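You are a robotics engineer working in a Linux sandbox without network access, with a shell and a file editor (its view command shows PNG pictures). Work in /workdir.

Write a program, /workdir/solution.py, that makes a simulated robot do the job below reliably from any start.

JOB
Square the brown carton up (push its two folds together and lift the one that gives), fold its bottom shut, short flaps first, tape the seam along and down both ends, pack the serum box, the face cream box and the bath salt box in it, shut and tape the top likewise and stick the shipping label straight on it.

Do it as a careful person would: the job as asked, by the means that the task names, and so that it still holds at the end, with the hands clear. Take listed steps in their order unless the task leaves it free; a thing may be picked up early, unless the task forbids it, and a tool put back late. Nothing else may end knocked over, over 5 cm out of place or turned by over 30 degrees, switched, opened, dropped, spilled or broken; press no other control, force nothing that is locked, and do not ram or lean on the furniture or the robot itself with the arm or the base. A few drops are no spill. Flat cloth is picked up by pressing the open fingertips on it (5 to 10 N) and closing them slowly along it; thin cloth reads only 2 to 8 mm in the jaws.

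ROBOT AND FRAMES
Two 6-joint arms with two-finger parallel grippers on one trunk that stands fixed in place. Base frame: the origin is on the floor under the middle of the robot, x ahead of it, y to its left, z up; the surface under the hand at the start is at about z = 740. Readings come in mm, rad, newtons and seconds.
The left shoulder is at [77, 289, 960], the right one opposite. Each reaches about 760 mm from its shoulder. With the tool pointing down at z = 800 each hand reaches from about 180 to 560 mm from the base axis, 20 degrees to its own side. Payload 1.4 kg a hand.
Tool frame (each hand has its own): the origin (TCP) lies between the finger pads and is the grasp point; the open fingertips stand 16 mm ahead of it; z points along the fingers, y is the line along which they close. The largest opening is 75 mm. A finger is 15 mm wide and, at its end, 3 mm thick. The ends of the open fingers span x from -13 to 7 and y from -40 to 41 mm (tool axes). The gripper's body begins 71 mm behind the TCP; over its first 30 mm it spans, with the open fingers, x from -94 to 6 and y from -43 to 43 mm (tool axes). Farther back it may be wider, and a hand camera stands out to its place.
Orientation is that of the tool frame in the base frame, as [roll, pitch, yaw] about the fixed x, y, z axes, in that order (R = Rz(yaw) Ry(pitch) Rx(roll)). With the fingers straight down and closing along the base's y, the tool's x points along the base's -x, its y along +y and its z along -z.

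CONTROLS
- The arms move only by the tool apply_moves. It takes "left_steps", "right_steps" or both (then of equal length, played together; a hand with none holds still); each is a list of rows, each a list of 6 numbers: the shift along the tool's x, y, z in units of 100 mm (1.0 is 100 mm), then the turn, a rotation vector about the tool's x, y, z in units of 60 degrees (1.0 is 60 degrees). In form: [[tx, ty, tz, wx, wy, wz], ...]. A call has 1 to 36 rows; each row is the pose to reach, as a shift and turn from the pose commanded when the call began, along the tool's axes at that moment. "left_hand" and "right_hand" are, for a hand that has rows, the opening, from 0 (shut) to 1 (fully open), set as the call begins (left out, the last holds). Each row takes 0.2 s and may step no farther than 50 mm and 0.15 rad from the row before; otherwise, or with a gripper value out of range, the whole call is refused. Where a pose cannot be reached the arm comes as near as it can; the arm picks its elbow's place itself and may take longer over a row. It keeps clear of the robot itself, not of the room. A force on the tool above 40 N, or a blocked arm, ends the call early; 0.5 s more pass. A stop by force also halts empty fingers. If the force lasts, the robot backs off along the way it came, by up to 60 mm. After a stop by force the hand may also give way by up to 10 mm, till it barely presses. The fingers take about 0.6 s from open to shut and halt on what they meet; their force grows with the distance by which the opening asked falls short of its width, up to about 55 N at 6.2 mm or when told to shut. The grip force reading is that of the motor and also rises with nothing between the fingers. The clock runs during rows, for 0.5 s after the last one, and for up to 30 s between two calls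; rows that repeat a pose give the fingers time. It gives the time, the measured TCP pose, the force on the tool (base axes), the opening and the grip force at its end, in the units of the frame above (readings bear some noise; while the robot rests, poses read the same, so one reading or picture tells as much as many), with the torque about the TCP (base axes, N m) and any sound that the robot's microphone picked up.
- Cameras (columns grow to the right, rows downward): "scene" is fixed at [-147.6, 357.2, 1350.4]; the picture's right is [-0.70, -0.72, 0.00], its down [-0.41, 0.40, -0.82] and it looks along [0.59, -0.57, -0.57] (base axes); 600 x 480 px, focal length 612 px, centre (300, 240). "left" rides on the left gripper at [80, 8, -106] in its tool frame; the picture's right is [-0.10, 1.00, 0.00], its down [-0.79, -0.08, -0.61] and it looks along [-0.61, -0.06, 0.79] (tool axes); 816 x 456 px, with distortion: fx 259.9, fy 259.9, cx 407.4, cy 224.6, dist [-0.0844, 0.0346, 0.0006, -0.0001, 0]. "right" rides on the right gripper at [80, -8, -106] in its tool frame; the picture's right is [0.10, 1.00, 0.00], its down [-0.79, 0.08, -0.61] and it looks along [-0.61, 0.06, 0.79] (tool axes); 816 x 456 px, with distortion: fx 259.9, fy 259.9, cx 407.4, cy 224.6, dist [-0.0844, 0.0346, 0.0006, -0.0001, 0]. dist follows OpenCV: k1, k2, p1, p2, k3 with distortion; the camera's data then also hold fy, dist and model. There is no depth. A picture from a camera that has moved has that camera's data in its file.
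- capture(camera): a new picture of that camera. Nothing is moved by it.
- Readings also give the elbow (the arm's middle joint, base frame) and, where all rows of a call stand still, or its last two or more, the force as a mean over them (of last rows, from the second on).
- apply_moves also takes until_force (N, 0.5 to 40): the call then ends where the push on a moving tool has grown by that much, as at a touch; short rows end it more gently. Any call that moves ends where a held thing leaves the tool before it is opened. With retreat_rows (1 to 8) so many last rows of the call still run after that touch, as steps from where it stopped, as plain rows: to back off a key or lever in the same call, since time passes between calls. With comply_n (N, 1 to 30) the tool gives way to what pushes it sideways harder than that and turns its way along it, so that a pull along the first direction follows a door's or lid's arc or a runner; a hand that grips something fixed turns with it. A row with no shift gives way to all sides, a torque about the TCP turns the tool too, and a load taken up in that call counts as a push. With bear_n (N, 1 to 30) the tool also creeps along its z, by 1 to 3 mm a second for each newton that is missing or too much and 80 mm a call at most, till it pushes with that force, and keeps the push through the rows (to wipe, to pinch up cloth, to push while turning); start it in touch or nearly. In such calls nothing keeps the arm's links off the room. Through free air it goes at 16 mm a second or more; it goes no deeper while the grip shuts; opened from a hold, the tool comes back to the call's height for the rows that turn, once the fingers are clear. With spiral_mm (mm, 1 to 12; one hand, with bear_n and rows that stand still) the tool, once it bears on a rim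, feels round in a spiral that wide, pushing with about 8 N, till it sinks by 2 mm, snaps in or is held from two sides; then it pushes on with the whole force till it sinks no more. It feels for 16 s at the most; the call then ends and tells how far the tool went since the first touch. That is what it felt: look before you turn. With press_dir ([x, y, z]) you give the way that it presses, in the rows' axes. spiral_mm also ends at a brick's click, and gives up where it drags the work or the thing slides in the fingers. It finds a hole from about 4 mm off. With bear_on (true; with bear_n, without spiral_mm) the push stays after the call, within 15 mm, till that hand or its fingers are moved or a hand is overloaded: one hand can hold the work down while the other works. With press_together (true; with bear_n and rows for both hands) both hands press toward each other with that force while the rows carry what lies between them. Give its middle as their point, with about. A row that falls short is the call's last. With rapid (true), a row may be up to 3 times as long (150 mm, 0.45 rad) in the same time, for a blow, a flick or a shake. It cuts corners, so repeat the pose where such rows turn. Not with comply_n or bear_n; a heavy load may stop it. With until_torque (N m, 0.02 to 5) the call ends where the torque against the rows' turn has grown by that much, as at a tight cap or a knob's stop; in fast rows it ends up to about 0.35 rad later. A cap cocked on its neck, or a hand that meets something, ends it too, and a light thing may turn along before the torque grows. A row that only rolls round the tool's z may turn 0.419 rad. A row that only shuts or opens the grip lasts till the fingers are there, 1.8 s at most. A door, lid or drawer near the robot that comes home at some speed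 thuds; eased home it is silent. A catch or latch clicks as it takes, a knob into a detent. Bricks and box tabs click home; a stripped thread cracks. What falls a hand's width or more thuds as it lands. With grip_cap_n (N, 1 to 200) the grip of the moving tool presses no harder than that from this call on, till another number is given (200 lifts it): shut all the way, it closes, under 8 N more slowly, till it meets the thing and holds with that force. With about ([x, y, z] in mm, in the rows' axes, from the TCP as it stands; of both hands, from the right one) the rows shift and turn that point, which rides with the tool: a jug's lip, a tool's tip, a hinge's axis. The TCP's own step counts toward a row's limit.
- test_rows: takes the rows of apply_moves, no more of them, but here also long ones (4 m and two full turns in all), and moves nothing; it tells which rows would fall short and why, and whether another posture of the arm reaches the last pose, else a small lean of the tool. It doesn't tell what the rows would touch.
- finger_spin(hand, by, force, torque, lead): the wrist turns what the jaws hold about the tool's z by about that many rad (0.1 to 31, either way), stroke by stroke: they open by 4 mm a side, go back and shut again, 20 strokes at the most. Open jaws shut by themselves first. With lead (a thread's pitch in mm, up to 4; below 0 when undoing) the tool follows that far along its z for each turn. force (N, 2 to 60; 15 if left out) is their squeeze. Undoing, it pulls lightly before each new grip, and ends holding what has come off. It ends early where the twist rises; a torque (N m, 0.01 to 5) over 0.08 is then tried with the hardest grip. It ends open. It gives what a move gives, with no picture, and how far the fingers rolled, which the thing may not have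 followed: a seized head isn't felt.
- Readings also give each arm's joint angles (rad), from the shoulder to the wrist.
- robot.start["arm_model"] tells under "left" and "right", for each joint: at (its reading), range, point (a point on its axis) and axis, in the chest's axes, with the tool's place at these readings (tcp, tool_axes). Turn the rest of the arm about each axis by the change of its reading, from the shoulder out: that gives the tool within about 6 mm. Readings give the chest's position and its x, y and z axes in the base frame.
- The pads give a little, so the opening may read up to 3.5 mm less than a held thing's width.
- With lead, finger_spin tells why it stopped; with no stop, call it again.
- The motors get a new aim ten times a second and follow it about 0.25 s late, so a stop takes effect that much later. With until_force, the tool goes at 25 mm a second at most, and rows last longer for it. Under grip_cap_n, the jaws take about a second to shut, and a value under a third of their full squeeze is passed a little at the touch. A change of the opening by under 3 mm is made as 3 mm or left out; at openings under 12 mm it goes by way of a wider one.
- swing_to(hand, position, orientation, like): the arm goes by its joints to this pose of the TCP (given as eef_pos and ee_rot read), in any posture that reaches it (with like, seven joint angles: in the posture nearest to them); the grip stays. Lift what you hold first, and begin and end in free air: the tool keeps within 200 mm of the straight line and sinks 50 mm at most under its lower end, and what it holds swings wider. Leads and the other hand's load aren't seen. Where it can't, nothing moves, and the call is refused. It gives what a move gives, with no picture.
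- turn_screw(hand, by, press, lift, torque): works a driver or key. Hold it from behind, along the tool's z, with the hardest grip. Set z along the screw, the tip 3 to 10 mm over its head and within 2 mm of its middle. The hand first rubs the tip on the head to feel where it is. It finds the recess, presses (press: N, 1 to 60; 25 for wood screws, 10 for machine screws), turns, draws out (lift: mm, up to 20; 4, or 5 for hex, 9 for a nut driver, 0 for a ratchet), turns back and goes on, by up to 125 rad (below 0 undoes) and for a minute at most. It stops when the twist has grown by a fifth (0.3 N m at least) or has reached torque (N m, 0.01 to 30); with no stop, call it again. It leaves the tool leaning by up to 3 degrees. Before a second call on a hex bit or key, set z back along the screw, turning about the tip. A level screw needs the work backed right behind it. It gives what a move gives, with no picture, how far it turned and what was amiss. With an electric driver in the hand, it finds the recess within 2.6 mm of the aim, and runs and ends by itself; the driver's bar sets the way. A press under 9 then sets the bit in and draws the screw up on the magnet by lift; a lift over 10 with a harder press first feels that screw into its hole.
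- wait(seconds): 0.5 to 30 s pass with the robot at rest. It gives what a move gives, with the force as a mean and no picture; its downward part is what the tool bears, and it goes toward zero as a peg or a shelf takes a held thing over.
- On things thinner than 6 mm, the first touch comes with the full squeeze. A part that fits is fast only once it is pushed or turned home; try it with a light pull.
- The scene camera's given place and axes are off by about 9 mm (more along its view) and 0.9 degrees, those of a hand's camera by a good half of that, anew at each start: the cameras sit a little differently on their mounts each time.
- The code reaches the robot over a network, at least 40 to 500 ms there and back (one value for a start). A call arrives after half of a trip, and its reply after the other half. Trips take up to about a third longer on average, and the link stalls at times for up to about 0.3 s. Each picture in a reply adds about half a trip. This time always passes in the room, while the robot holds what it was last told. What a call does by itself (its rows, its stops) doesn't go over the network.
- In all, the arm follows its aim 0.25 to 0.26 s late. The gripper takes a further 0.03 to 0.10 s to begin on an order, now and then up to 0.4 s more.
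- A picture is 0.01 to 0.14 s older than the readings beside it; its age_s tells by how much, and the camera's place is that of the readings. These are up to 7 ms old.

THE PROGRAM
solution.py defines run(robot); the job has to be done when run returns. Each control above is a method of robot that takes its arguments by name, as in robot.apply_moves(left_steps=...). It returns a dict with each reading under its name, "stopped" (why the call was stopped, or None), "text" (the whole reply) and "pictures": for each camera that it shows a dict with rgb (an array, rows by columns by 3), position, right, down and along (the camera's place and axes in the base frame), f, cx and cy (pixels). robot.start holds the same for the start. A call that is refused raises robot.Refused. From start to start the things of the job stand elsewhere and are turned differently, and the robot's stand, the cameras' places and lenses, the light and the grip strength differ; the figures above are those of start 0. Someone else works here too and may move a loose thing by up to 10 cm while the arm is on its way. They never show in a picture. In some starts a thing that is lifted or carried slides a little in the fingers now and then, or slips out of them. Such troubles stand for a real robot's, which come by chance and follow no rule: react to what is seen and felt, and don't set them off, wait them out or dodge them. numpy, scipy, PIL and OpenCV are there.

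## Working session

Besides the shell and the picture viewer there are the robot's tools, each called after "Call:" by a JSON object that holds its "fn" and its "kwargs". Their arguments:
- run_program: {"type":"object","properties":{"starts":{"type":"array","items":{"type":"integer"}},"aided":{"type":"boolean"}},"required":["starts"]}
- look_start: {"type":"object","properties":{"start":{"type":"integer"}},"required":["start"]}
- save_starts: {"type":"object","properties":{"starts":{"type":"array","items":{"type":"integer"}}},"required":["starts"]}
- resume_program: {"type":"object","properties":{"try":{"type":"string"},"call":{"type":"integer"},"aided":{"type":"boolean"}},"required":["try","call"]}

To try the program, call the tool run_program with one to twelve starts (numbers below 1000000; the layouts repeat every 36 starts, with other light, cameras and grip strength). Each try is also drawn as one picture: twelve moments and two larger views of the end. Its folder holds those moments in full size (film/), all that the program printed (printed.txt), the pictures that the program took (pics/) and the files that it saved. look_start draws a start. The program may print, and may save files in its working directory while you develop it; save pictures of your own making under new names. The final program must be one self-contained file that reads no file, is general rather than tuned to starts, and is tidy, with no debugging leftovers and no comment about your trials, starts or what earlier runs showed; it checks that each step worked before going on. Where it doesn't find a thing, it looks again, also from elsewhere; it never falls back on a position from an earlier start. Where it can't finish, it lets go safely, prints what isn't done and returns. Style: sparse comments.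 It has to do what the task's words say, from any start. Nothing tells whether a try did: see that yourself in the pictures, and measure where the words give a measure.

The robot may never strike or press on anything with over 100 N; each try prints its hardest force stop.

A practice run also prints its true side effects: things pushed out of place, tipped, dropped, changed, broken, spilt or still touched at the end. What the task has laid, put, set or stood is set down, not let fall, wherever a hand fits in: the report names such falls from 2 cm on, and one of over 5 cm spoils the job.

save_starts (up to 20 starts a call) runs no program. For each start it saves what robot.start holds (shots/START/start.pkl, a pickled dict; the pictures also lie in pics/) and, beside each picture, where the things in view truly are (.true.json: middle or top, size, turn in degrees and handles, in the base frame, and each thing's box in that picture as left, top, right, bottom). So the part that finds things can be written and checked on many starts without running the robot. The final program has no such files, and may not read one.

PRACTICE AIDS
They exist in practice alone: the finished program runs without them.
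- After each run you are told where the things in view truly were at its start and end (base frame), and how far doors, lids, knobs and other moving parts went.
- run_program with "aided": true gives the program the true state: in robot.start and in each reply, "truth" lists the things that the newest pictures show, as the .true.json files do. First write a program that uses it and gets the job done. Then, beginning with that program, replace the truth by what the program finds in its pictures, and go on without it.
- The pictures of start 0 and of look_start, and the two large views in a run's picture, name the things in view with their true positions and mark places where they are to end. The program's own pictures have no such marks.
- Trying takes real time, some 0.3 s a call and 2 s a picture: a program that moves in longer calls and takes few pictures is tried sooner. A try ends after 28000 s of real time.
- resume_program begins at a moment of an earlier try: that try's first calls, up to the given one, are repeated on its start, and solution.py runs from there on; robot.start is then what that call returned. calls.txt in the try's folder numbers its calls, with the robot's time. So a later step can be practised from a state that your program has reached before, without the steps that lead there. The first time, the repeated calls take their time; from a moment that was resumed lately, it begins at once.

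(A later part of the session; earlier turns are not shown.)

View /workdir/runs/115_start185/film.png

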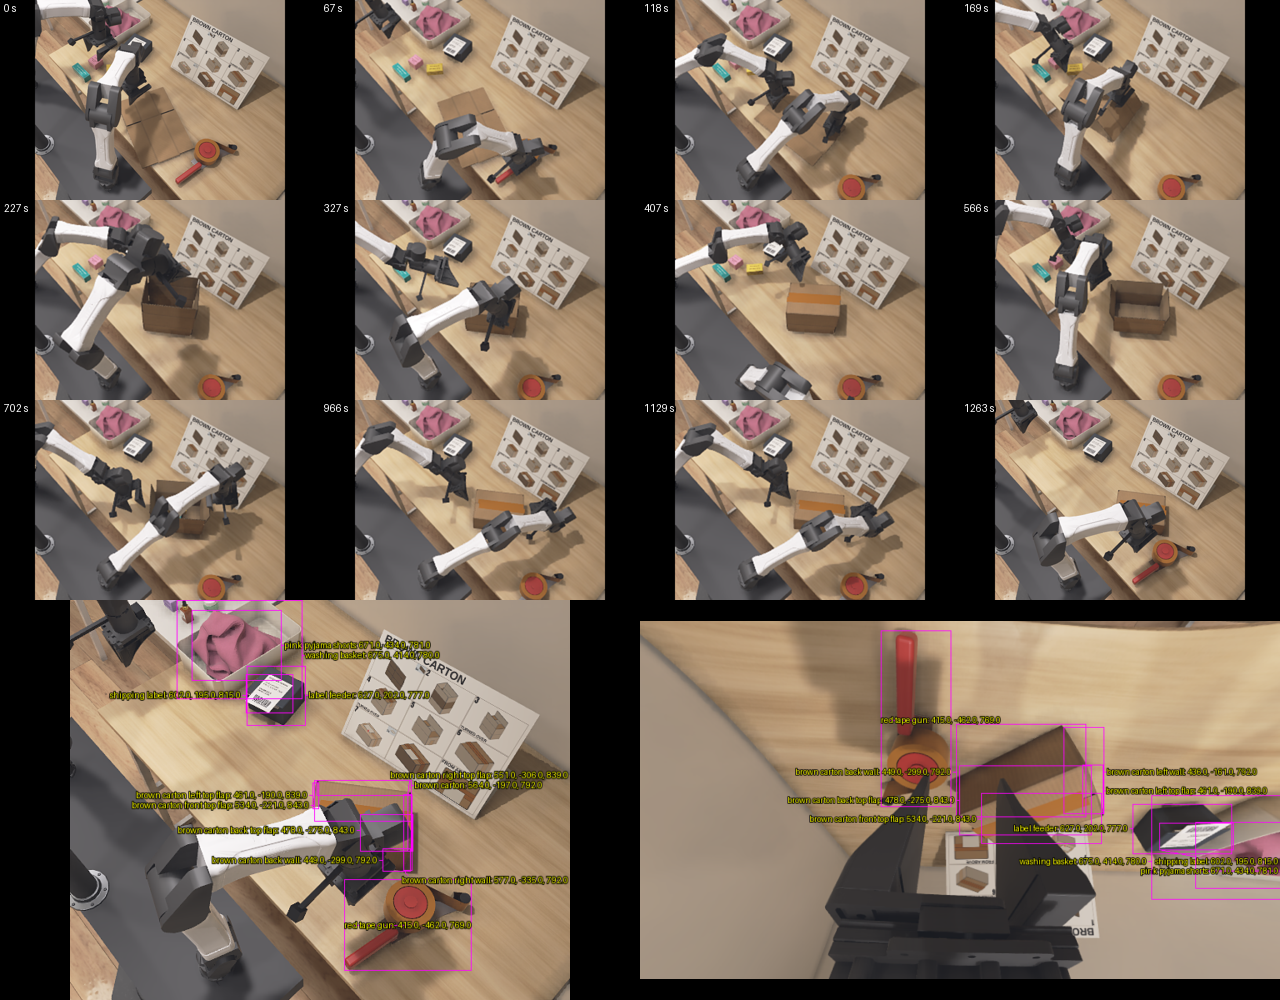

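```bash
cd /workdir; cat lib/d_tape.py
```

```text
from c_flaps import *


# ---------------------------------------------------------------- the tape gun

ROLLER = np.array([141.5, -50.5, 29.0])
GUN_BALLS = np.array([[141.5, -50.5, 29, 24], [118, -26, 29, 26], [-45, -17, 29, 21], [-90, -17, 29, 21], [-138, -17, 29, 21]] +
                     [[*(26 * heading(a) + [36.5, 9, 29]), 32] for a in range(0, 360, 72)])
# The roller's way in legs of (along the carton, height over the rim, pitch of the handle, push along, push down).
TAPE_RUN = dict(near=[(160, -70, 85, 0, 0)],
                start=[(131, -69, 85, 0, 0), (125.5, -68, 85, -4, 0), (125.5, -66, 85, -5, -0.5)],
                up=[(125.5, -40, 85, -5, -1)],
                over=[(125.5, -20, 85, -5, -1), (125.5, -15, 85, -4, -1), (125.5, -9, 85, -1.5, -1), (125, 7, 85, -1, -1), (118, 19, 85, -0.4, -0.5),
                      (106, 19, 85, 0, 0)],
                onto=[(106, 15, 85, 0, 1), (105, 14, 85, 0, 4.5), (90, 14, 85, -0.5, 5.5), (72, 14, 86, -0.5, 6.5), (45, 15, 88, -0.5, 8)],
                back=[(45, 22, 86, 0, 0), (55, 38, 85, 0, 0), (165, 38, 85, 0, 0)],
                along=[(5, 15, 78, 0, 8), (-30, 15, 68, 0, 8), (-65, 15, 54, 0, 8)],
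                off=[(-100, 15, 42, 0, 7), (-110, 15, 40, 0, 5), (-120, 15, 39, -1, 2.5), (-133, 13, 38, -1, 0), (-134, -10, 37, 0, 0)],
                end=[(-125, -11, 37, 0.5, 0), (-125.5, -12, 37, 3, 0.5), (-125.5, -15, 37, 5, 0.5), (-125.5, -40, 37, 5, 0.5)],
                down=[(-125.5, -78, 37, 5, 0.5)],
                cut=[(-125.5, -79, 45, 5, 0.5), (-125.5, -73, 53, 4, 0), (-140, -62, 55, 0, 0), (-165, -45, 55, 0, 0), (-170, 25, 60, 0, 0)])


def gun_grasp(flipped=1, along=-55.0, tilt=25.0, lean=0.0):
    return pose(np.multiply.outer(along, X) + [0, -17, 22], rot(X, lean) @ rot(Y, -tilt) @ frame(-Z, -X) @ rot(Z, 180 * flipped))


def moved_balls(T, balls):
    points = T[..., None, :3, 3] + spun(T[..., None, :, :], balls[:, :3])
    return np.concatenate([points, np.broadcast_to(balls[:, 3:], points.shape[:-1] + (1,))], -1)


TAPING = gun_grasp()
HOLDING, BACKING, STRADDLE = 12.5, 2.5, 42
# How far the unread give of the two loaded arms takes the roller off the seam.
SIDESLIP = {ON_FLAPS: 7.0, ON_BOTTOM: 2.5}
CARRYING = grid_of((0, 1), (-55, -80), (0, 15, 30), (0, -12, -24))


class Taper(Folder):
    def carry_ways(self, places):
        """Ways to grasp the gun where it lies and to let it go at each of the places."""
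        up, down = placed(self.places["gun"]) @ gun_grasp(*CARRYING.T), placed(places)[:, None] @ gun_grasp(*CARRYING.T[:3])
        T = np.stack(np.broadcast_arrays(up, down), 2).reshape(-1, 2, 4, 4)
        w = Ways(self.right, np.concatenate([T, T @ pose([0, 0, -70])], 1), 46, len(T))
        w.bonus = -0.5 * np.abs(dot(w.T[:, 0, :3, 2], heading(self.places["gun"][2])) - 0.2) + 0.04 * CARRYING[w.index % len(CARRYING), 3]
        return w.clear("room", self.things("gun", "flat carton"), 20)

    def parking(self):
        """A place for the gun, away from the work, where the hand can take it the way that it tapes."""
        now = self.places["gun"]
        P = grid_of(np.arange(max(self.edge + 75, 330), 540, 30), np.arange(min(now[1] - 80, -620), -520, 30), range(0, 80, 10))
        T = placed(P) @ TAPING
        w = Ways(self.right, np.stack([T, T @ pose([0, 0, -70])], 1), 46, len(P)).clear("room", self.things("gun", "flat carton"), 20)
        balls = moved_balls(placed(P), GUN_BALLS)
        margin = np.min([w.by_group(len(P), 1), self.carry_ways(P).by_group(len(P), len(CARRYING)), clearance(balls, self.things("gun")) / 20], 0)
        best = np.argmax(np.minimum(margin, 1.1) - 0.002 * np.maximum((balls[..., 1] + balls[..., 3]).max(1), -640) + 0.05 * np.minimum(margin, 2))
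        trace('parking', P[best], margin[best])  #D
        return P[best]

    def return_gun(self):
        """Puts the gun back where it lay, or as near to there as the hand reaches."""
        steps = grid_of((0, -14, -26), (0, 14, 26), (0, -9, -18, 9))
        steps = steps[np.linalg.norm(steps[:, :2], axis=1) < 32]
        margin = self.carry_ways(self.gun_home + steps).by_group(len(steps), len(CARRYING))
        self.move_gun(self.gun_home + steps[np.argmax(np.minimum(margin, 0.8) - np.linalg.norm(steps, axis=1) / 100)])

    def take_gun(self, *style):
        grasp, at = gun_grasp(*style[:3]), lambda: placed(self.places["gun"]) @ gun_grasp(*style)
        self.approach("gun", lambda: self.reach("right", at() @ pose([0, 0, -70]), 46), ["right"], 18)
        T, D = at(), inv(grasp)
        self.go(mm=20, right=[T @ pose([0, 0, -45]), T])
        width = self.grip("right", 200, 3)
        self.show('gun gripped')  #D
        if not 15 < width < 28:
            raise Failed("the gun is not in the hand")
        self.grasp, self.gun_place = grasp, self.places.pop("gun")
        self.right.hold(moved_balls(D, GUN_BALLS), 4.2, put(D, [10, 0, 25]), put(D, ROLLER))
        self.right.width = 24.0
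        self.go(mm=25, right=shifted(T, 80 * Z))

    def put_gun(self, place):
        T = placed(place) @ self.grasp
        self.travel(self.around(), right=shifted(T, 70 * Z))
        self.go(mm=14, hold=1, right=[shifted(T, 12 * Z), (T, -2 * Z)])
        self.right.release()
        self.places["gun"] = place
        self.go(rows=2, right=T)
        self.go(grips=dict(right=46), hold=2)
        self.go(right=T @ pose([0, 0, -70]))

    def drop_check(self):
        """After a mishap with the gun: lays it down, or finds it if it has left the hand."""
        if len(self.right.held) and self.right.opening > 15:
            return self.put_gun(self.gun_place)
        if len(self.right.held):
            gun = self.right.at @ inv(self.grasp)
            self.places["gun"] = np.r_[gun[:2, 3], bearing(gun[:3, 0])]
            self.right.release()
            self.withdraw()
        self.locate("gun")

    def move_gun(self, place):
        def act():
            w = self.carry_ways(place[None])
            w.best()
            self.take_gun(*CARRYING[w.index[0]])
            self.put_gun(place)

        def review():
            if len(self.right.held) or not self.glimpse("gun", "right"):
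                self.drop_check()

        there = lambda p: np.linalg.norm(p[:2] - place[:2]) < 18 and abs(wrap(p[2] - place[2])) < 7
        self.persist(act, review, lambda: there(self.places["gun"]))

    def off_the_run(self, w, key, push, run):
        """Scores the left hand's ways by their push and their distance from the gun and from the right arm."""
        T, forces = (np.array(part) for part in zip(*run))
        w.pressing(push, [key])
        told = self.left.told(w.T[:, key], self.left.bearable(w.T[:, key], push))
        w.margins["arm"] = (np.min([ball_gap(told, one) for one in self.right.told(T, forces)], 0) - 36) / 18
        balls = w.balls[:, key].copy()
        balls[:, -3:, 3] += [20, 40, 40]
        w.margins["gun"] = (np.min([ball_gap(balls, one) for one in moved_balls(T @ inv(TAPING), GUN_BALLS)], 0) - 5) / 22
        return w.clear("room", self.room(), 25)

    def hold_ways(self, c, run):
        """Where the left hand can press both long flaps down, a finger on each."""
        flip, lean, side, twist, back = grid_of((1, -1), (20, 30, 36, 42, 44), (-6, 0, 6), (-12, 0, 12), (0, 7, 14 if c.rim == ON_FLAPS else 22)).T
        R = rot(Z, twist) @ rot(-c.v, lean) @ rot(c.u, side) @ frame(-Z, flip[:, None] * c.u)
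        w = Ways(self.left, pose(c.point(-68, 0) + np.array([70, 20, 4])[:, None] * Z - (R @ TIP + back[:, None] * c.u)[:, None], R[:, None]), STRADDLE)
        w.bonus -= (0.04 * np.abs(side) + 0.02 * np.abs(twist) + 0.015 * lean + 0.1 * np.maximum(lean - 42, 0) + 0.012 * back)[w.index]
        w.margins["reach"] += 0.4
        return self.off_the_run(w, 2, BACKING * c.u - HOLDING * Z, run["start"] + run["up"] + run["over"] + run["onto"])

    def beside_ways(self, c, run):
        """Where the left hand can press on the far flap while the gun passes."""
        spots = [c.point(u, v, 3)[None] for u in (-45, -15, 15) for v in (47, 52, 58)]
        w = Ways(self.left, np.concatenate([fingertip_paths(p, Z[None], facing=0.45) for p in spots]), 0.0, 2000)
        tips = w.T[:, 0, :3, 3] + spun(w.T[:, 0], TIP) - c.point(0, 0)
        w.bonus += -0.5 * w.T[:, 0, 2, 2] - 0.003 * np.abs(tips @ c.u) - 0.025 * tips @ c.v
        return self.off_the_run(w.slope([c.flap("B", 90)], [0]), 0, -HOLDING * Z, run["onto"][-1:] + run["along"] + run["off"] + run["down"] + run["cut"])

    def tape_margin(self, c):
        run = self.tape_run(c)
        reach = self.right.solve(np.array([T for leg in run.values() for T, _ in leg]))[1].min()
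        return min(reach / 0.4, self.hold_ways(c, run).margin(), self.beside_ways(c, run).margin() - 0.25)

    def tape_run(self, c):
        def key(u, up, pitch, along, down):
            R = frame(-c.v, np.cos(np.radians(pitch)) * c.u - np.sin(np.radians(pitch)) * Z)
            return pose(c.point(u, 0, up - 1) - R @ ROLLER, R) @ TAPING, along * c.u - down * Z

        return {name: [key(*k) for k in leg] for name, leg in TAPE_RUN.items()}

    def bear_down(self, T, force, **grips):
        """The left hand presses, less hard if its wrist gives too far, while the right one stays as it is."""
        push, right = self.left.bearable(T, force), (self.right.goal, self.right.push)
        for share in (1.0, 0.88, 0.75):
            try:
                return self.go(rows=3, grips=grips, left=(T, share * push), right=right)
            except Stopped as why:
                if "blocked" not in str(why):
                    raise
        raise Failed("the hand cannot press on the flaps")

    def hold_shut(self, hold):
        """The left hand presses both long flaps down, and looks where that has left the carton and its fingers."""
        c = self.carton
        seen = self.approach_carton(lambda: self.travel(self.around(), dict(left=75), left=hold[0]), ["left"])
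        aside = 0.5 * (seen.point(-68, 0) - c.point(-68, 0)) @ c.v
        self.carton = Sealed(c.state, c.rim)
        for _ in range(3):
            above, halfway, down = (shifted(T, aside * c.v) for T in hold)
            if type(c) is Sealed:
                self.go(mm=14, grips=dict(left=STRADDLE), left=[above, down])
            else:
                self.go(mm=10, grips=dict(left=75), left=[above, above, blend(above, halfway, 0.6), (halfway, -7 * Z)])
            self.show('halfway')  #D
            self.bear_down(down, BACKING * c.u - HOLDING * Z, left=STRADDLE)
            self.show('held')  #D
            if self.left.at[2, 3] > down[2, 3] + 12:
                raise Failed("the flaps do not go down")
            views, shut = self.look("left"), self.carton
            fits = [fit(views, shut.model, np.r_[shut.point(0, v)[:2], shut.yaw], np.array([8, 8, 1.5]), (), (10, 7, 5, 3.5), shut.faint) for v in (0, -14, 14)]
            p, share, count = max(fits, key=lambda f: f[1])
            self.held_seen(views, seen, p, share, count)  #D
            if share > 0.45 and count > 10:
                # The empty carton slides under the hand, the packed one hardly.
                slid = c.rim == ON_FLAPS or strayed(p, shut.state) > 18
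                self.carton = Sealed(p if slid else 0.2 * p + 0.8 * shut.state[:3], c.rim)
            off = (put(self.left.at, TIP) - self.carton.point(0, 0)) @ self.carton.v
            trace('straddle', off)  #D
            if abs(off) < STRADDLE / 2 - 5 or type(c) is Sealed:
                return
            trace('AGAIN hold')  #D
            at = self.left.at
            self.go(mm=14, left=[at, shifted(at, 66 * Z)])
            aside = (self.carton.point(-68, 0) - c.point(-68, 0)) @ c.v - 0.25 * off
        raise Failed("the fingers slide off a flap")

    def start_strip(self, run):
        """Rolls up the first wall and onto the seam. Gives where the wall was met, and whether the strip is in one piece."""
        u = self.carton.u
        self.roll(run["near"])
        taken, behind = self.roll(run["start"])
        aside = behind @ u * u
        if abs(aside @ u) > 22:
            raise Failed("the carton is not where the roller meets it")
        taken += self.roll(run["up"], aside)[0]
        # The strip breaks if the roller comes down far from the edge, and the roller slips back if it comes down on it.
        (heard, behind), lead = self.roll(run["over"], aside), np.zeros(3)
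        for _ in range(4):
            late = (behind + lead) @ u
            if late < 2.5:
                break
            lead += 5 * (late > 12) * Z - min(late, 12) * u
            behind = self.roll(run["over"][-1:], aside + lead)[1]
        more, behind = self.roll(run["onto"], aside + lead @ u * u)
        if behind @ u > 45:
            raise Failed("the roller does not get over the edge")
        if "rip" not in more:
            raise Failed("the tape does not take")
        return aside, "rip" in taken + heard and "snap" not in heard + more

    def lay_tape(self):
        """While the left hand holds the flaps shut, the gun rolls up one end wall, along the seam and down the other."""
        c, self.whole = self.carton, False
        run = self.tape_run(c)
        hold, (press,) = self.hold_ways(c, run).best(), self.beside_ways(c, run).best()
        self.hold_shut(hold)
        c, press = self.carton, placed(self.carton.state) @ inv(placed(c.state)) @ press
        run, down = self.tape_run(c), self.left.goal
        self.travel(self.around(), right=run["near"][0][0])
        for _ in range(3):
            aside, whole = self.start_strip(run)
            if whole:
                break
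            trace('AGAIN strip')  #D
            self.roll(run["back"], aside)
        else:
            raise Failed("the strip breaks at the edge")
        self.go(mm=14, left=[down, shifted(down, 30 * Z)])
        self.go(grips=dict(left=0), left=shifted(press, 30 * Z))
        self.go(mm=10, left=press)
        self.bear_down(press, -HOLDING * Z)
        self.show('beside')  #D
        along = "".join(self.roll([key], aside)[0] for key in run["along"])
        off, behind = self.roll(run["off"], aside)
        aside -= behind * Z
        end, behind = self.roll(run["end"], aside)
        aside += behind @ c.u * c.u
        self.whole = "rip" in end + self.roll(run["down"], aside)[0] and "snap" not in along + off + end
        self.roll(run["cut"], aside)
        self.go(left=[press, shifted(press, 35 * Z)])

    def roll(self, leg, aside=0.0):
        """Runs a leg of the roller's way, steering against its drift under load. Gives what was heard, and how far the roller ends from its aim."""
        self.heard, c, load = "", self.carton, np.linalg.norm(self.right.push)
        steer = lambda force: self.steer * min(np.linalg.norm(force) / load, 1) if load > 3 else 0.0
        self.go(mm=10, right=[(shifted(T, aside + (SIDESLIP[c.rim] + steer(force)) * c.v), force) for T, force in leg])
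        self.roller(self.heard)  #D
        behind = put(self.right.at, self.right.lever) - put(self.right.goal, self.right.lever)
        self.steer = np.clip(0.3 * steer(leg[-1][1]) - 0.7 * behind @ c.v, -12, 12)
        return self.heard, behind

    def check_tape(self):
        """Looks whether the flaps are shut, and how far the tape runs."""
        rim, creased = self.carton.rim, dict(L=90, R=90, F=48, B=48)
        views = self.track(Carton(self.carton.state, rim, **creased), rise=50, swings=(0, 100))
        self.carton = follow(views, Sealed(self.carton.state, rim), 15, 4)[0]
        seam, *ends = self.carton.tape_shares(views)
        self.tape_seen(views, seam, ends)  #D
        self.covered = seam > 0.85 and ends[0] > 0.6 and not ends[1] < 0.25
        self.taped = self.whole and not (seam < 0.75 or ends[0] < 0.6 or ends[1] < 0.25)
        if not seam > 0.15:
            self.carton = follow(views, Carton(self.carton.state, rim, **creased), 15, 4)[0]

    def tape(self):
        def act():
            if not len(self.right.held):
                self.centre(self.tape_margin)
                T = placed(self.places["gun"]) @ TAPING
                if self.right.solve(np.array([T, T @ pose([0, 0, -70])]))[1].min() < 0.08:
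                    self.move_gun(self.parking())
                self.take_gun()
            self.lay_tape()
            self.put_gun(self.gun_place)

        def review():
            if len(self.right.held) or not self.glimpse("gun", "right"):
                self.back_off()
                self.drop_check()
            self.check_tape()

        self.taped = self.whole = self.covered = False
        self.persist(act, review, lambda: self.taped, 5, lambda: self.covered)

    def back_off(self):
        """Takes the gun off the carton, or else straight up."""
        if len(self.right.held) and self.right.opening > 15:
            at = self.right.at
            off = put(at, self.right.lever) - self.carton.point(0, 0, -150) if self.carton else 999 * Z
            with contextlib.suppress(Stopped):
                self.go(mm=12, right=[at, shifted(at, 45 * unit(off) if np.linalg.norm(off[:2]) < 190 else 20 * Z)])
```

```bash
cd /workdir; cat lib/j_job.py; head -3 runs/115_start185/calls.txt | cut -c1-400; awk 'NR>385' runs/115_start185/calls.txt | cut -c1-150 | head -130
```

```text
from i_label import *


# ---------------------------------------------------------------- the job

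class Job(Labeller):
    carried = None

    def pack_all(self):
        for name in PACKED:
            self.pack(name)

    def steps(self):
        return [("finding the things", self.survey),
                ("squaring the carton up", self.square_up),
                ("folding its bottom shut", self.fold_flaps),
                ("taping its bottom", self.tape),
                ("turning it upright", self.turn_over),
                ("packing the boxes", self.pack_all),
                ("folding its top shut", self.fold_flaps),
                ("taping its top", self.tape),
                ("sticking the label on", self.label)]

    def tidy_up(self):
        """Sets down what the hands hold, puts the gun back and takes the hands away."""
        chores = [("setting the box down", lambda: self.carried and self.box_check(self.carried[1])),
                  ("laying the tape gun down", lambda: len(self.right.held) and (self.back_off(), self.drop_check())),
                  ("putting the tape gun back", lambda: hasattr(self, "gun_home") and self.return_gun()),
                  ("clearing the hands", lambda: self.travel(self.around(), **{h: resting_pose(h) for h in HANDS}))]
        return [name for name, chore in chores if not self.works(name, chore)]

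    def works(self, name, step):
        try:
            trace('=====', name)  #D
            step()
            return True
        except Exception as why:
            import traceback; isinstance(why, Failed) or print(traceback.format_exc())  #D
            print(f"{name} failed: {why}")
            return False

    def run(self):
        steps = self.steps()
        while steps and self.works(*steps[0]):
            steps.pop(0)
        if steps:
            self.works("letting go", self.withdraw)
        undone = [name for name, _ in steps] + self.tidy_up()
        print("not done: " + ", ".join(undone) if undone else "done")


def run(robot):
    Job(robot).run()
1 2.3 s apply_moves
2 2.4 s capture
3 2.6 s capture
386 827.9 s apply_moves
387 829.3 s swing_to
388 830.1 s swing_to
389 831.6 s apply_moves
390 832.8 s apply_moves
391 834.3 s apply_moves
392 835.9 s apply_moves
393 842.3 s apply_moves
394 844.4 s apply_moves
395 845.6 s apply_moves
396 847.0 s apply_moves
397 848.3 s apply_moves
398 849.9 s apply_moves
399 851.9 s apply_moves
400 852.0 s capture
401 852.3 s capture
402 855.7 s apply_moves
403 855.9 s capture
404 857.7 s apply_moves
405 859.3 s apply_moves
406 860.8 s apply_moves
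407 865.3 s apply_moves
408 865.4 s capture
409 867.3 s apply_moves
410 868.6 s apply_moves
411 868.7 s capture
412 875.4 s apply_moves
413 876.3 s apply_moves
414 878.1 s apply_moves
415 879.4 s apply_moves
416 882.2 s apply_moves
417 884.7 s apply_moves
418 886.5 s apply_moves
419 891.0 s apply_moves
420 892.5 s apply_moves
421 894.3 s apply_moves
422 895.1 s swing_to
423 896.0 s swing_to
424 897.3 s apply_moves
425 899.6 s apply_moves
426 901.6 s apply_moves
427 904.1 s apply_moves
428 908.1 s apply_moves
429 910.0 s apply_moves
430 911.7 s apply_moves
431 916.6 s apply_moves
432 918.0 s apply_moves
433 924.8 s apply_moves
434 926.9 s apply_moves
435 927.9 s apply_moves
436 929.4 s apply_moves
437 930.6 s apply_moves
438 930.8 s capture
439 932.6 s apply_moves
440 934.7 s apply_moves
441 934.8 s capture
442 935.0 s capture
443 940.7 s apply_moves
444 940.8 s capture
445 941.0 s capture
446 942.4 s apply_moves
447 944.1 s apply_moves
448 945.5 s apply_moves
449 947.4 s apply_moves
450 953.0 s apply_moves
451 953.2 s capture
452 953.4 s capture
453 959.3 s apply_moves
454 959.5 s capture
455 959.7 s capture
456 961.1 s apply_moves
457 962.8 s apply_moves
458 964.2 s apply_moves
459 966.1 s apply_moves
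460 971.4 s apply_moves
461 971.6 s capture
462 971.8 s capture
463 978.0 s apply_moves
464 978.2 s capture
465 978.4 s capture
466 984.0 s apply_moves
467 984.1 s capture
468 984.4 s capture
469 989.7 s apply_moves
470 991.0 s apply_moves
471 992.6 s apply_moves
472 994.1 s apply_moves
473 996.1 s apply_moves
474 1001.3 s apply_moves
475 1001.4 s capture
476 1001.6 s capture
477 1006.3 s apply_moves
478 1006.4 s capture
479 1008.2 s apply_moves
480 1009.9 s apply_moves
481 1011.3 s apply_moves
482 1015.7 s apply_moves
483 1015.9 s capture
484 1017.8 s apply_moves
485 1019.1 s apply_moves
486 1019.2 s capture
487 1026.0 s apply_moves
488 1026.8 s apply_moves
489 1028.7 s apply_moves
490 1029.9 s apply_moves
491 1032.7 s apply_moves
492 1035.2 s apply_moves
493 1036.8 s apply_moves
494 1040.5 s apply_moves
495 1041.3 s swing_to
496 1042.1 s swing_to
497 1043.4 s apply_moves
498 1044.6 s apply_moves
499 1046.3 s apply_moves
500 1052.6 s apply_moves
501 1054.6 s apply_moves
502 1055.7 s apply_moves
503 1057.1 s apply_moves
504 1058.1 s apply_moves
505 1059.7 s apply_moves
506 1061.8 s apply_moves
507 1061.9 s capture
508 1062.1 s capture
509 1066.8 s apply_moves
510 1066.9 s capture
511 1067.1 s capture
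512 1068.5 s apply_moves
513 1070.2 s apply_moves
514 1071.6 s apply_moves
515 1073.7 s apply_moves
```

```bash
cd /workdir; cat lib/b_motion.py
```

```text
from a_geom import *
def trace(*a):  #D
    f = lambda w, i=0: w.arm.hand[0] + ':' + ','.join(f'{k[:4]}{m[i]:.1f}' for k, m in w.margins.items())  #D
    print('   ', *[f(x) if isinstance(x, Ways) else f(*x) if isinstance(x, tuple) and isinstance(x[0], Ways) else np.round(x, 1).tolist() if isinstance(x, (np.ndarray, float, np.floating)) else x for x in a], flush=True)  #D


# ---------------------------------------------------------------- moving

STIFFNESS = np.array([80.0, 80, 80, 10, 10, 10])
STICTION = np.array([.005, .012, .011, .010, .008, .007])
NO_FORCE = np.zeros(3)


class Failed(Exception):
    pass


class Stopped(Failed):
    pass


class Moved(Failed):
    pass


class Arm:
    """One arm: its calibration, what it was told, and what it holds."""

    def __init__(self, hand):
        self.hand = hand
        self.base, self.offset, self.mount = np.eye(4), np.zeros(6), nominal_mount(hand)
        self.q = self.read = self.command = self.aim = None
        self.opening = self.width = 75.0
        self.push, self.play, self.gripping = NO_FORCE, np.zeros(6), False
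        self.wood = np.zeros(3, np.float32)
        self.release()

    def hold(self, balls, weight=0.0, centre=NO_FORCE, lever=NO_FORCE):
        self.held, self.weight, self.centre, self.lever = balls, weight, centre, lever

    def release(self):
        self.hold(np.zeros((0, 4)))

    def tool(self, q):
        return self.base @ fk(self.hand, q + self.offset)

    @property
    def at(self):
        return self.tool(self.q)

    @property
    def goal(self):
        return self.tool(self.aim)

    def solve(self, T):
        """Joint readings for a true tool pose, and their least distance to a limit."""
        q, spare = ik(self.hand, inv(self.base) @ T)
        q = q - self.offset
        return q, np.minimum(np.minimum(q - Q_LO, Q_HI - q).min(-1), 1.5 * spare)

    def eased(self, T):
        """The pose, leaned as little as it takes to bring it within reach."""
        side, lean = grid_of(range(0, 360, 45), range(0, 25, 6)).T
        leaned = pose(T[:3, 3], rot(heading(side), lean) @ T[:3, :3])
        return leaned[np.argmax(np.minimum(self.solve(leaned)[1], 0.12) - 0.001 * lean)]

    def balls(self, q, opening=None):
        return arm_balls(self.hand, q + self.offset, np.r_[hand_balls(self.width if opening is None else opening), self.held], self.base)

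    def reckoned(self, q, opening):
        """The spheres without the calibration; by these the robot judges whether the arm would meet itself."""
        return arm_balls(self.hand, q, np.r_[hand_balls(opening), self.held])

    def lag(self, q, force):
        """How far the soft joints give under a force of the tool and the weight that it carries."""
        points, axes, T = links(self.hand, q)
        levers = lambda p: np.cross(axes, ((T[..., :3, 3] + spun(T, p))[..., None, :] - points) / 1000)
        return (dot(levers(self.lever), force[..., None, :]) + self.weight * levers(self.centre)[..., 2]) / STIFFNESS

    def bearable(self, T, force):
        """The force, lessened so that the wrist does not give far enough to count as blocked."""
        q = self.solve(T)[0]
        turn = apart(fk(self.hand, q), fk(self.hand, q + self.lag(q, force)))[1]
        return force * (0.27 / np.maximum(turn, 0.27))[..., None]

    def told(self, T, force):
        """The reckoned spheres round the bare arm when it is commanded to press."""
        q = self.solve(T)[0]
        return arm_balls(self.hand, np.clip(q + self.lag(q, force), Q_LO, Q_HI), hand_balls(26.0))

    def order(self, q, force):
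        self.play = np.clip(self.play + 1.5 * (q - self.aim), -STICTION, STICTION)
        self.aim, self.push = q, force
        return fk(self.hand, np.clip(q + self.play + self.lag(q, force), Q_LO + .01, Q_HI - .01))

    def exerted(self):  #D
        idle = self.lag(self.q, NO_FORCE)  #D
        J = np.array([self.lag(self.q, e) - idle for e in np.eye(3)]).T  #D
        return np.linalg.lstsq(J, ik(self.hand, self.command)[0] - self.q - self.play - idle, rcond=None)[0]  #D


class Ways:
    """Candidate tool paths (candidates x keys) of one arm, scored by their worst margin; 1 is ample."""

    def __init__(self, arm, T, opening=0.0, count=600):
        q, room = arm.solve(T)
        keep = np.argsort(-room.min(1))[:max(int((room.min(1) > 0.08).sum()), 10)]
        self.arm, self.T, self.index, self.count, self.opening = arm, T[keep], keep, count, opening
        self.balls = arm.balls(q[keep], opening)
        self.margins = {"reach": room[keep].min(1) / 0.25, "trunk": trunk_gap(arm.reckoned(q[keep], opening)).min(1) / 12}
        self.bonus = -0.12 * np.abs(q[keep, 0] - arm.aim).max(-1)

    def clear(self, name, boxes, mm, keys=slice(None), first=0):
        self.margins[name] = clearance(self.balls[:, keys, first:], boxes).min(1) / mm
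        return self.prune()

    def slope(self, touched, keys, give=0.0):
        """The fingers have to stand off what their tips touch."""
        far = np.minimum(np.linalg.norm(hand_balls(0)[4:, :3] - TIP, axis=1), 70)
        gaps = [box_gap(self.balls[:, k, 4:4 + len(far)], *b) / far for k, b in zip(keys, touched)]
        self.margins["slope"] = (np.min(gaps, (0, 2)) + give) / 0.25
        return self.prune()

    def pressing(self, force, keys=slice(None)):
        """The arm has to be able to press with this force."""
        force = self.arm.bearable(self.T[:, keys], force)
        self.margins["trunk"] = np.minimum(self.margins["trunk"], trunk_gap(self.arm.told(self.T[:, keys], force)).min(1) / 10)
        strength = np.linalg.norm(force, axis=-1).min(1)
        self.bonus += 0.25 * (strength - strength.max())
        return self.prune()

    def score(self):
        M = np.array(list(self.margins.values()))
        return np.minimum(M.min(0), 1.3) + 0.2 * np.minimum(M, 2).mean(0) + self.bonus

    def prune(self, count=None):
        keep = np.argsort(-self.score())[:count or self.count]
        self.T, self.balls, self.index, self.bonus = self.T[keep], self.balls[keep], self.index[keep], self.bonus[keep]
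        self.margins = {k: m[keep] for k, m in self.margins.items()}
        return self

    def margin(self, i=0):
        return np.min([m[i] for m in self.margins.values()], 0)

    def by_group(self, groups, size):
        """The best margin in each group of size candidates."""
        best = np.full(groups, -9.0)
        np.maximum.at(best, self.index // size, self.margin(slice(None)))
        return best

    def best(self):
        trace('way', self.arm.hand, self)  #D
        if self.margin() < 0:
            raise Failed("the hand cannot get there")
        return list(self.T[0])


def best_pair(a, b, keys=(-1,)):
    """The best two ways of the two arms that keep apart."""
    ia, ib = (np.unique(np.geomspace(1, len(w.T), 36).astype(int) - 1) for w in (a, b))
    joints = lambda w, i: w.arm.solve(w.T[i][:, [min(k, w.T.shape[1] - 1) for k in keys]])[0]
    A, B = (w.arm.reckoned(joints(w, i), w.opening)[:, :, ::2] for w, i in ((a, ia), (b, ib)))
    gap = np.array([ball_gap(one, B).min(1) for one in A])
    sa, sb = a.score()[ia][:, None], b.score()[ib][None]
    i, j = np.unravel_index(np.argmax(np.minimum(np.minimum(sa, sb), (gap - 28) / 22) + 0.3 * (sa + sb)), gap.shape)
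    trace('pair', round(float(gap[i, j])), (a, ia[i]), (b, ib[j]))  #D
    if min(a.margin(ia[i]), b.margin(ib[j]), gap[i, j] - 15) < 0:
        raise Failed("the hands cannot get there")
    return a.T[ia[i]], b.T[ib[j]]


POINTING = orientations(-Z, 96)


def fingertip_paths(points, normals, turns=None, facing=0.15):
    """Poses of shut fingers whose tips touch a surface at the points, in all orientations that face it."""
    R = POINTING[:, None] if turns is None else (turns[:, None] @ POINTING[None, :, None]).reshape(-1, len(points), 3, 3)
    R = np.broadcast_to(R, (len(R), len(points), 3, 3))
    R = R[(dot(R[..., 2], normals) < -facing).all(1)]
    return touching(points, normals, R)


def touching(points, normals, R):
    tips = TIP_CORNERS @ np.swapaxes(R, -1, -2)
    middle = tips.mean(-2)
    sunk = dot(tips, normals[..., None, :]).min(-1) - dot(middle, normals)
    return pose(points - middle - sunk[..., None] * normals, R)


def touch_ways(arm, paths, touched, boxes, facing=0.6):
    """Ways of the shut fingertips along any of the paths, on the level tops of the touched boxes."""
    w = Ways(arm, np.concatenate([fingertip_paths(p, np.tile(Z, (len(p), 1)), facing=facing) for p in paths]))
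    w.bonus -= 0.8 * w.T[:, 0, 2, 2]
    return w.clear("room", boxes, 20).slope(touched, range(len(touched)), 0.1)


def resting_pose(hand):
    return pose([300, 380 * SIDE[hand], 980], frame([0.2, 0, -1], -X))


class Mover:
    def __init__(self, robot):
        self.robot, self.heard, self.berth = robot, "", 35.0
        self.arms = {h: Arm(h) for h in HANDS}
        self.left, self.right = self.arms["left"], self.arms["right"]
        self.rng = np.random.default_rng(0)
        self.note(robot.start)
        for arm in self.arms.values():
            arm.command, arm.aim = arm.read, arm.q

    def note(self, reply):
        for h, arm in self.arms.items():
            if h + "_eef_pos" in reply:
                arm.read = pose(reply[h + "_eef_pos"], Rotation.from_euler("xyz", reply[h + "_ee_rot"]).as_matrix())
                arm.q, arm.opening = np.delete(reply[h + "_joint angles"], 2), reply[h + "_opening"]
        return reply

    def call(self, name, **args):
        return self.note(getattr(self.robot, name)(**args))

    def play(self, paths, grips=None, hold=0, **options):
        """Runs lists of (joint readings, force) as rows."""
        grips = grips or {}
        paths = {h: paths.get(h) or [(self.arms[h].aim, self.arms[h].push)] for h in {*paths, *grips}}
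        if not paths:
            return
        count = max(map(len, paths.values())) + hold
        keys = {h: [self.arms[h].order(*p[min(i, len(p) - 1)]) for i in range(count)] for h, p in paths.items()}
        for h, width in grips.items():
            self.arms[h].width, self.arms[h].gripping = width, False
            options[h + "_hand"] = width / 75.0
        rows, resumes = self.rows(keys), 4
        while rows:
            steps = {}
            for h, p in rows.items():
                D = inv(self.arms[h].command) @ np.array(p[:36])
                steps[h + "_steps"] = np.c_[D[:, :3, 3] / 100, rotvec(D[:, :3, :3]) / (np.pi / 3)].tolist()
                self.arms[h].command = p[:36][-1]
            reply = self.call("apply_moves", **steps, **options)
            self.heard += "".join(line for line in reply["text"].splitlines() if line.startswith("heard"))
            if not reply["stopped"] and "out of reach" not in reply["text"]:
                rows = {h: p[36:] for h, p in rows.items() if p[36:]}
                continue
            # A stop resets the commands of both arms. A hand that only touched a thing may also be said to have lost it.
            lost = re.search(r"row (\d+) \((\w+) hand\): the held thing", reply["stopped"] or "")
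            if not (lost and resumes) or self.arms[lost[2]].gripping:
                self.berth += 12 * ("other arm" in reply["text"])
                self.settle()
                raise Stopped(reply["stopped"] or "a pose is out of reach")
            left = {h: p[min(int(lost[1]), len(p)) - 1:] for h, p in rows.items()}
            keys = {h: left.get(h) or [arm.command] * len(next(iter(left.values()))) for h, arm in self.arms.items()}
            self.resync()
            rows, resumes = self.rows({h: [blend(self.arms[h].command, p[0], 0.5)] + p for h, p in keys.items()}), resumes - 1

    def rows(self, keys):
        """The commands that lead through the keys in steps that are allowed."""
        limit = np.array([49.0, 0.148])
        legs = {h: list(zip([self.arms[h].command] + p, p)) for h, p in keys.items()}
        parts = np.max([[np.max(apart(*leg) / limit) for leg in p] for p in legs.values()], 0).astype(int) + 1
        return {h: [blend(*leg, (j + 1) / n) for leg, n in zip(p, parts) for j in range(n)] for h, p in legs.items()}

    def resync(self):
        """Sets the arms' commands to where they stand."""
        for arm in self.arms.values():
            arm.command = arm.read
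            with contextlib.suppress(self.robot.Refused):
                self.call("swing_to", hand=arm.hand, position=arm.read[:3, 3].tolist(), like=np.insert(arm.q, 2, 0.0).tolist(),
                          orientation=Rotation.from_matrix(arm.read[:3, :3]).as_euler("xyz").tolist())

    def settle(self):
        self.resync()
        for arm in self.arms.values():
            arm.aim, arm.push, arm.play = arm.q, NO_FORCE, np.zeros(6)

    def grip(self, hand, force, hold, **goal):
        self.go(grips={hand: 0}, hold=hold, options=dict(grip_cap_n=force), **goal)
        self.arms[hand].gripping = True
        return self.arms[hand].opening

    def ungrip(self, hand, opening, hold, **goal):
        self.go(grips={hand: opening}, hold=hold, options=dict(grip_cap_n=200), **goal)

    def go(self, mm=35.0, rad=0.12, rows=1, grips=None, hold=0, options=None, **goals):
        """Straight moves, in step for both hands, through lists of poses or of (pose, force)."""
        legs = {}
        for h, G in goals.items():
            G = [g if isinstance(g, tuple) else (g, NO_FORCE) for g in (G if isinstance(G, list) else [G])]
            legs[h] = [(self.arms[h].goal, self.arms[h].push)] + G
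        paths = {h: [] for h in legs}
        for i in range(max(map(len, legs.values()), default=1) - 1):
            moving = {h: L[i:i + 2] for h, L in legs.items() if i + 1 < len(L)}
            n = max([rows] + [int(np.ceil(np.max(apart(a[0], b[0]) / np.array([mm, rad])))) for a, b in moving.values()])
            for h, ((A, f), (B, g)) in moving.items():
                for s in np.arange(1, n + 1) / n:
                    paths[h].append((self.arms[h].solve(blend(A, B, s))[0], f + (g - f) * s))
        self.play(paths, grips, hold, **(options or {}))

    def curve(self, arm, goal, boxes, other, opening, margin=25.0):
        """A joint-space curve to goal that keeps off the boxes and the other arm, and how badly it fails to."""
        s = np.linspace(0, 1, 25)[:, None]
        line, bows = arm.aim + s * (goal - arm.aim), np.c_[3 * s * (1 - s) ** 2, 3 * s * s * (1 - s)]

        def gaps(Q):
            B, own = arm.balls(Q, opening), arm.reckoned(Q, opening)
            gap = np.minimum(clearance(B, boxes), trunk_gap(own) + 10)
            return B, gap if other is None else np.minimum(gap, ball_gap(own, other) - self.berth)

        ends, end_gaps = gaps(line[[0, -1]])

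        def cost(bend):
            Q = np.clip(line + bows @ bend, np.minimum(Q_LO + .05, line), np.maximum(Q_HI - .05, line))
            Q[..., 2] = np.maximum(Q[..., 2], np.minimum(0.55, line[:, 2]))
            B, gap = gaps(Q)
            away = [np.linalg.norm(B[..., ::6, :3] - e[::6, :3], axis=-1).min(-1) for e in ends]
            need = np.minimum(margin, np.minimum(end_gaps[0] + 0.15 * away[0], end_gaps[1] + 0.15 * away[1]) - 2)
            T = fk(arm.hand, Q)
            mm, rad = apart(T[..., 1:, :, :], T[..., :-1, :, :])
            short = np.maximum(need - gap, 0)
            return np.maximum(mm / 45, rad / 0.14).sum(-1) + short.sum(-1) + 2 * short.max(-1), short.max(-1), Q

        best = [c[0] for c in cost(np.zeros((1, 2, 6)))]
        for attempt in range(4):
            if best[1] < 4 + 2 * attempt:
                break
            mean, spread = np.zeros((2, 6)), np.full((2, 6), 0.3 + 0.15 * attempt)
            for _ in range(7):
                bend = mean + spread * self.rng.standard_normal((40, 2, 6))
                bend[0] = mean
                total, short, Q = cost(bend)
                elite = np.argsort(total)[:6]
                mean, spread = bend[elite].mean(0), 0.5 * spread + 0.4 * bend[elite].std(0)
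                if total[elite[0]] < best[0]:
                    best = [total[elite[0]], short[elite[0]], Q[elite[0]]]
        return best[2], best[1]

    def travel(self, boxes, grips=None, **goals):
        """Free moves round the obstacles, of both hands at once where they can pass each other."""
        grips = grips or {}
        wide = {h: max(arm.width, grips.get(h, 0)) for h, arm in self.arms.items()}
        goal = {h: self.arms[h].solve(T)[0] for h, T in goals.items()}
        shape = lambda h, q: self.arms[h].reckoned(q, wide[h])
        if len(goal) == 2:
            plan = {h: self.curve(self.arms[h], goal[h], boxes, None, wide[h]) for h in HANDS}
            gap = ball_gap(*(shape(h, plan[h][0]) for h in HANDS))
            if gap.min() < min(self.berth + 23, gap[0] - 2, gap[-1] - 2):
                first = max(HANDS, key=lambda h: ball_gap(shape(h, plan[h][0]), shape(OTHER[h], self.arms[OTHER[h]].aim)).min())
                for h in (first, OTHER[first]):
                    self.travel(boxes, {k: v for k, v in grips.items() if k == h}, **{h: goals[h]})
                return
        else:
            plan = {h: self.curve(self.arms[h], goal[h], boxes, shape(OTHER[h], self.arms[OTHER[h]].aim), wide[h]) for h in goal}
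        if max(short for _, short in plan.values()) > 18:
            raise Failed("no free way for the arm")
        steps = [apart(T[1:], T[:-1]) for T in (fk(h, Q) for h, (Q, _) in plan.items())]
        time = np.r_[0, np.cumsum(np.max([np.maximum(mm / 45, rad / 0.135) for mm, rad in steps], 0) + 1e-6)]
        when = np.linspace(0, time[-1], int(time[-1]) + 2)[1:]
        paths = {h: [(q, NO_FORCE) for q in np.array([np.interp(when, time, c) for c in Q.T]).T] for h, (Q, _) in plan.items()}
        # Fingers shut only when they are well away from everything.
        shutting, gap = [h for h, g in grips.items() if g < self.arms[h].width - 5], np.full(len(when), 50.0)
        for h in shutting:
            Q = np.array([self.arms[h].aim] + [q for q, _ in paths[h][:-1]] if h in paths else [self.arms[h].aim])
            gap = np.minimum(gap, clearance(self.arms[h].balls(Q, 0.0)[:, :4], boxes))
        away = int(np.argmax([gap[i:i + 4].min() for i in range(len(gap))]))
        if away:
            self.play({h: p[:away] for h, p in paths.items()}, {h: g for h, g in grips.items() if h not in shutting})
        self.play({h: p[away:] for h, p in paths.items()}, grips, max(3 + away - len(when), 0) if shutting else 0)
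```

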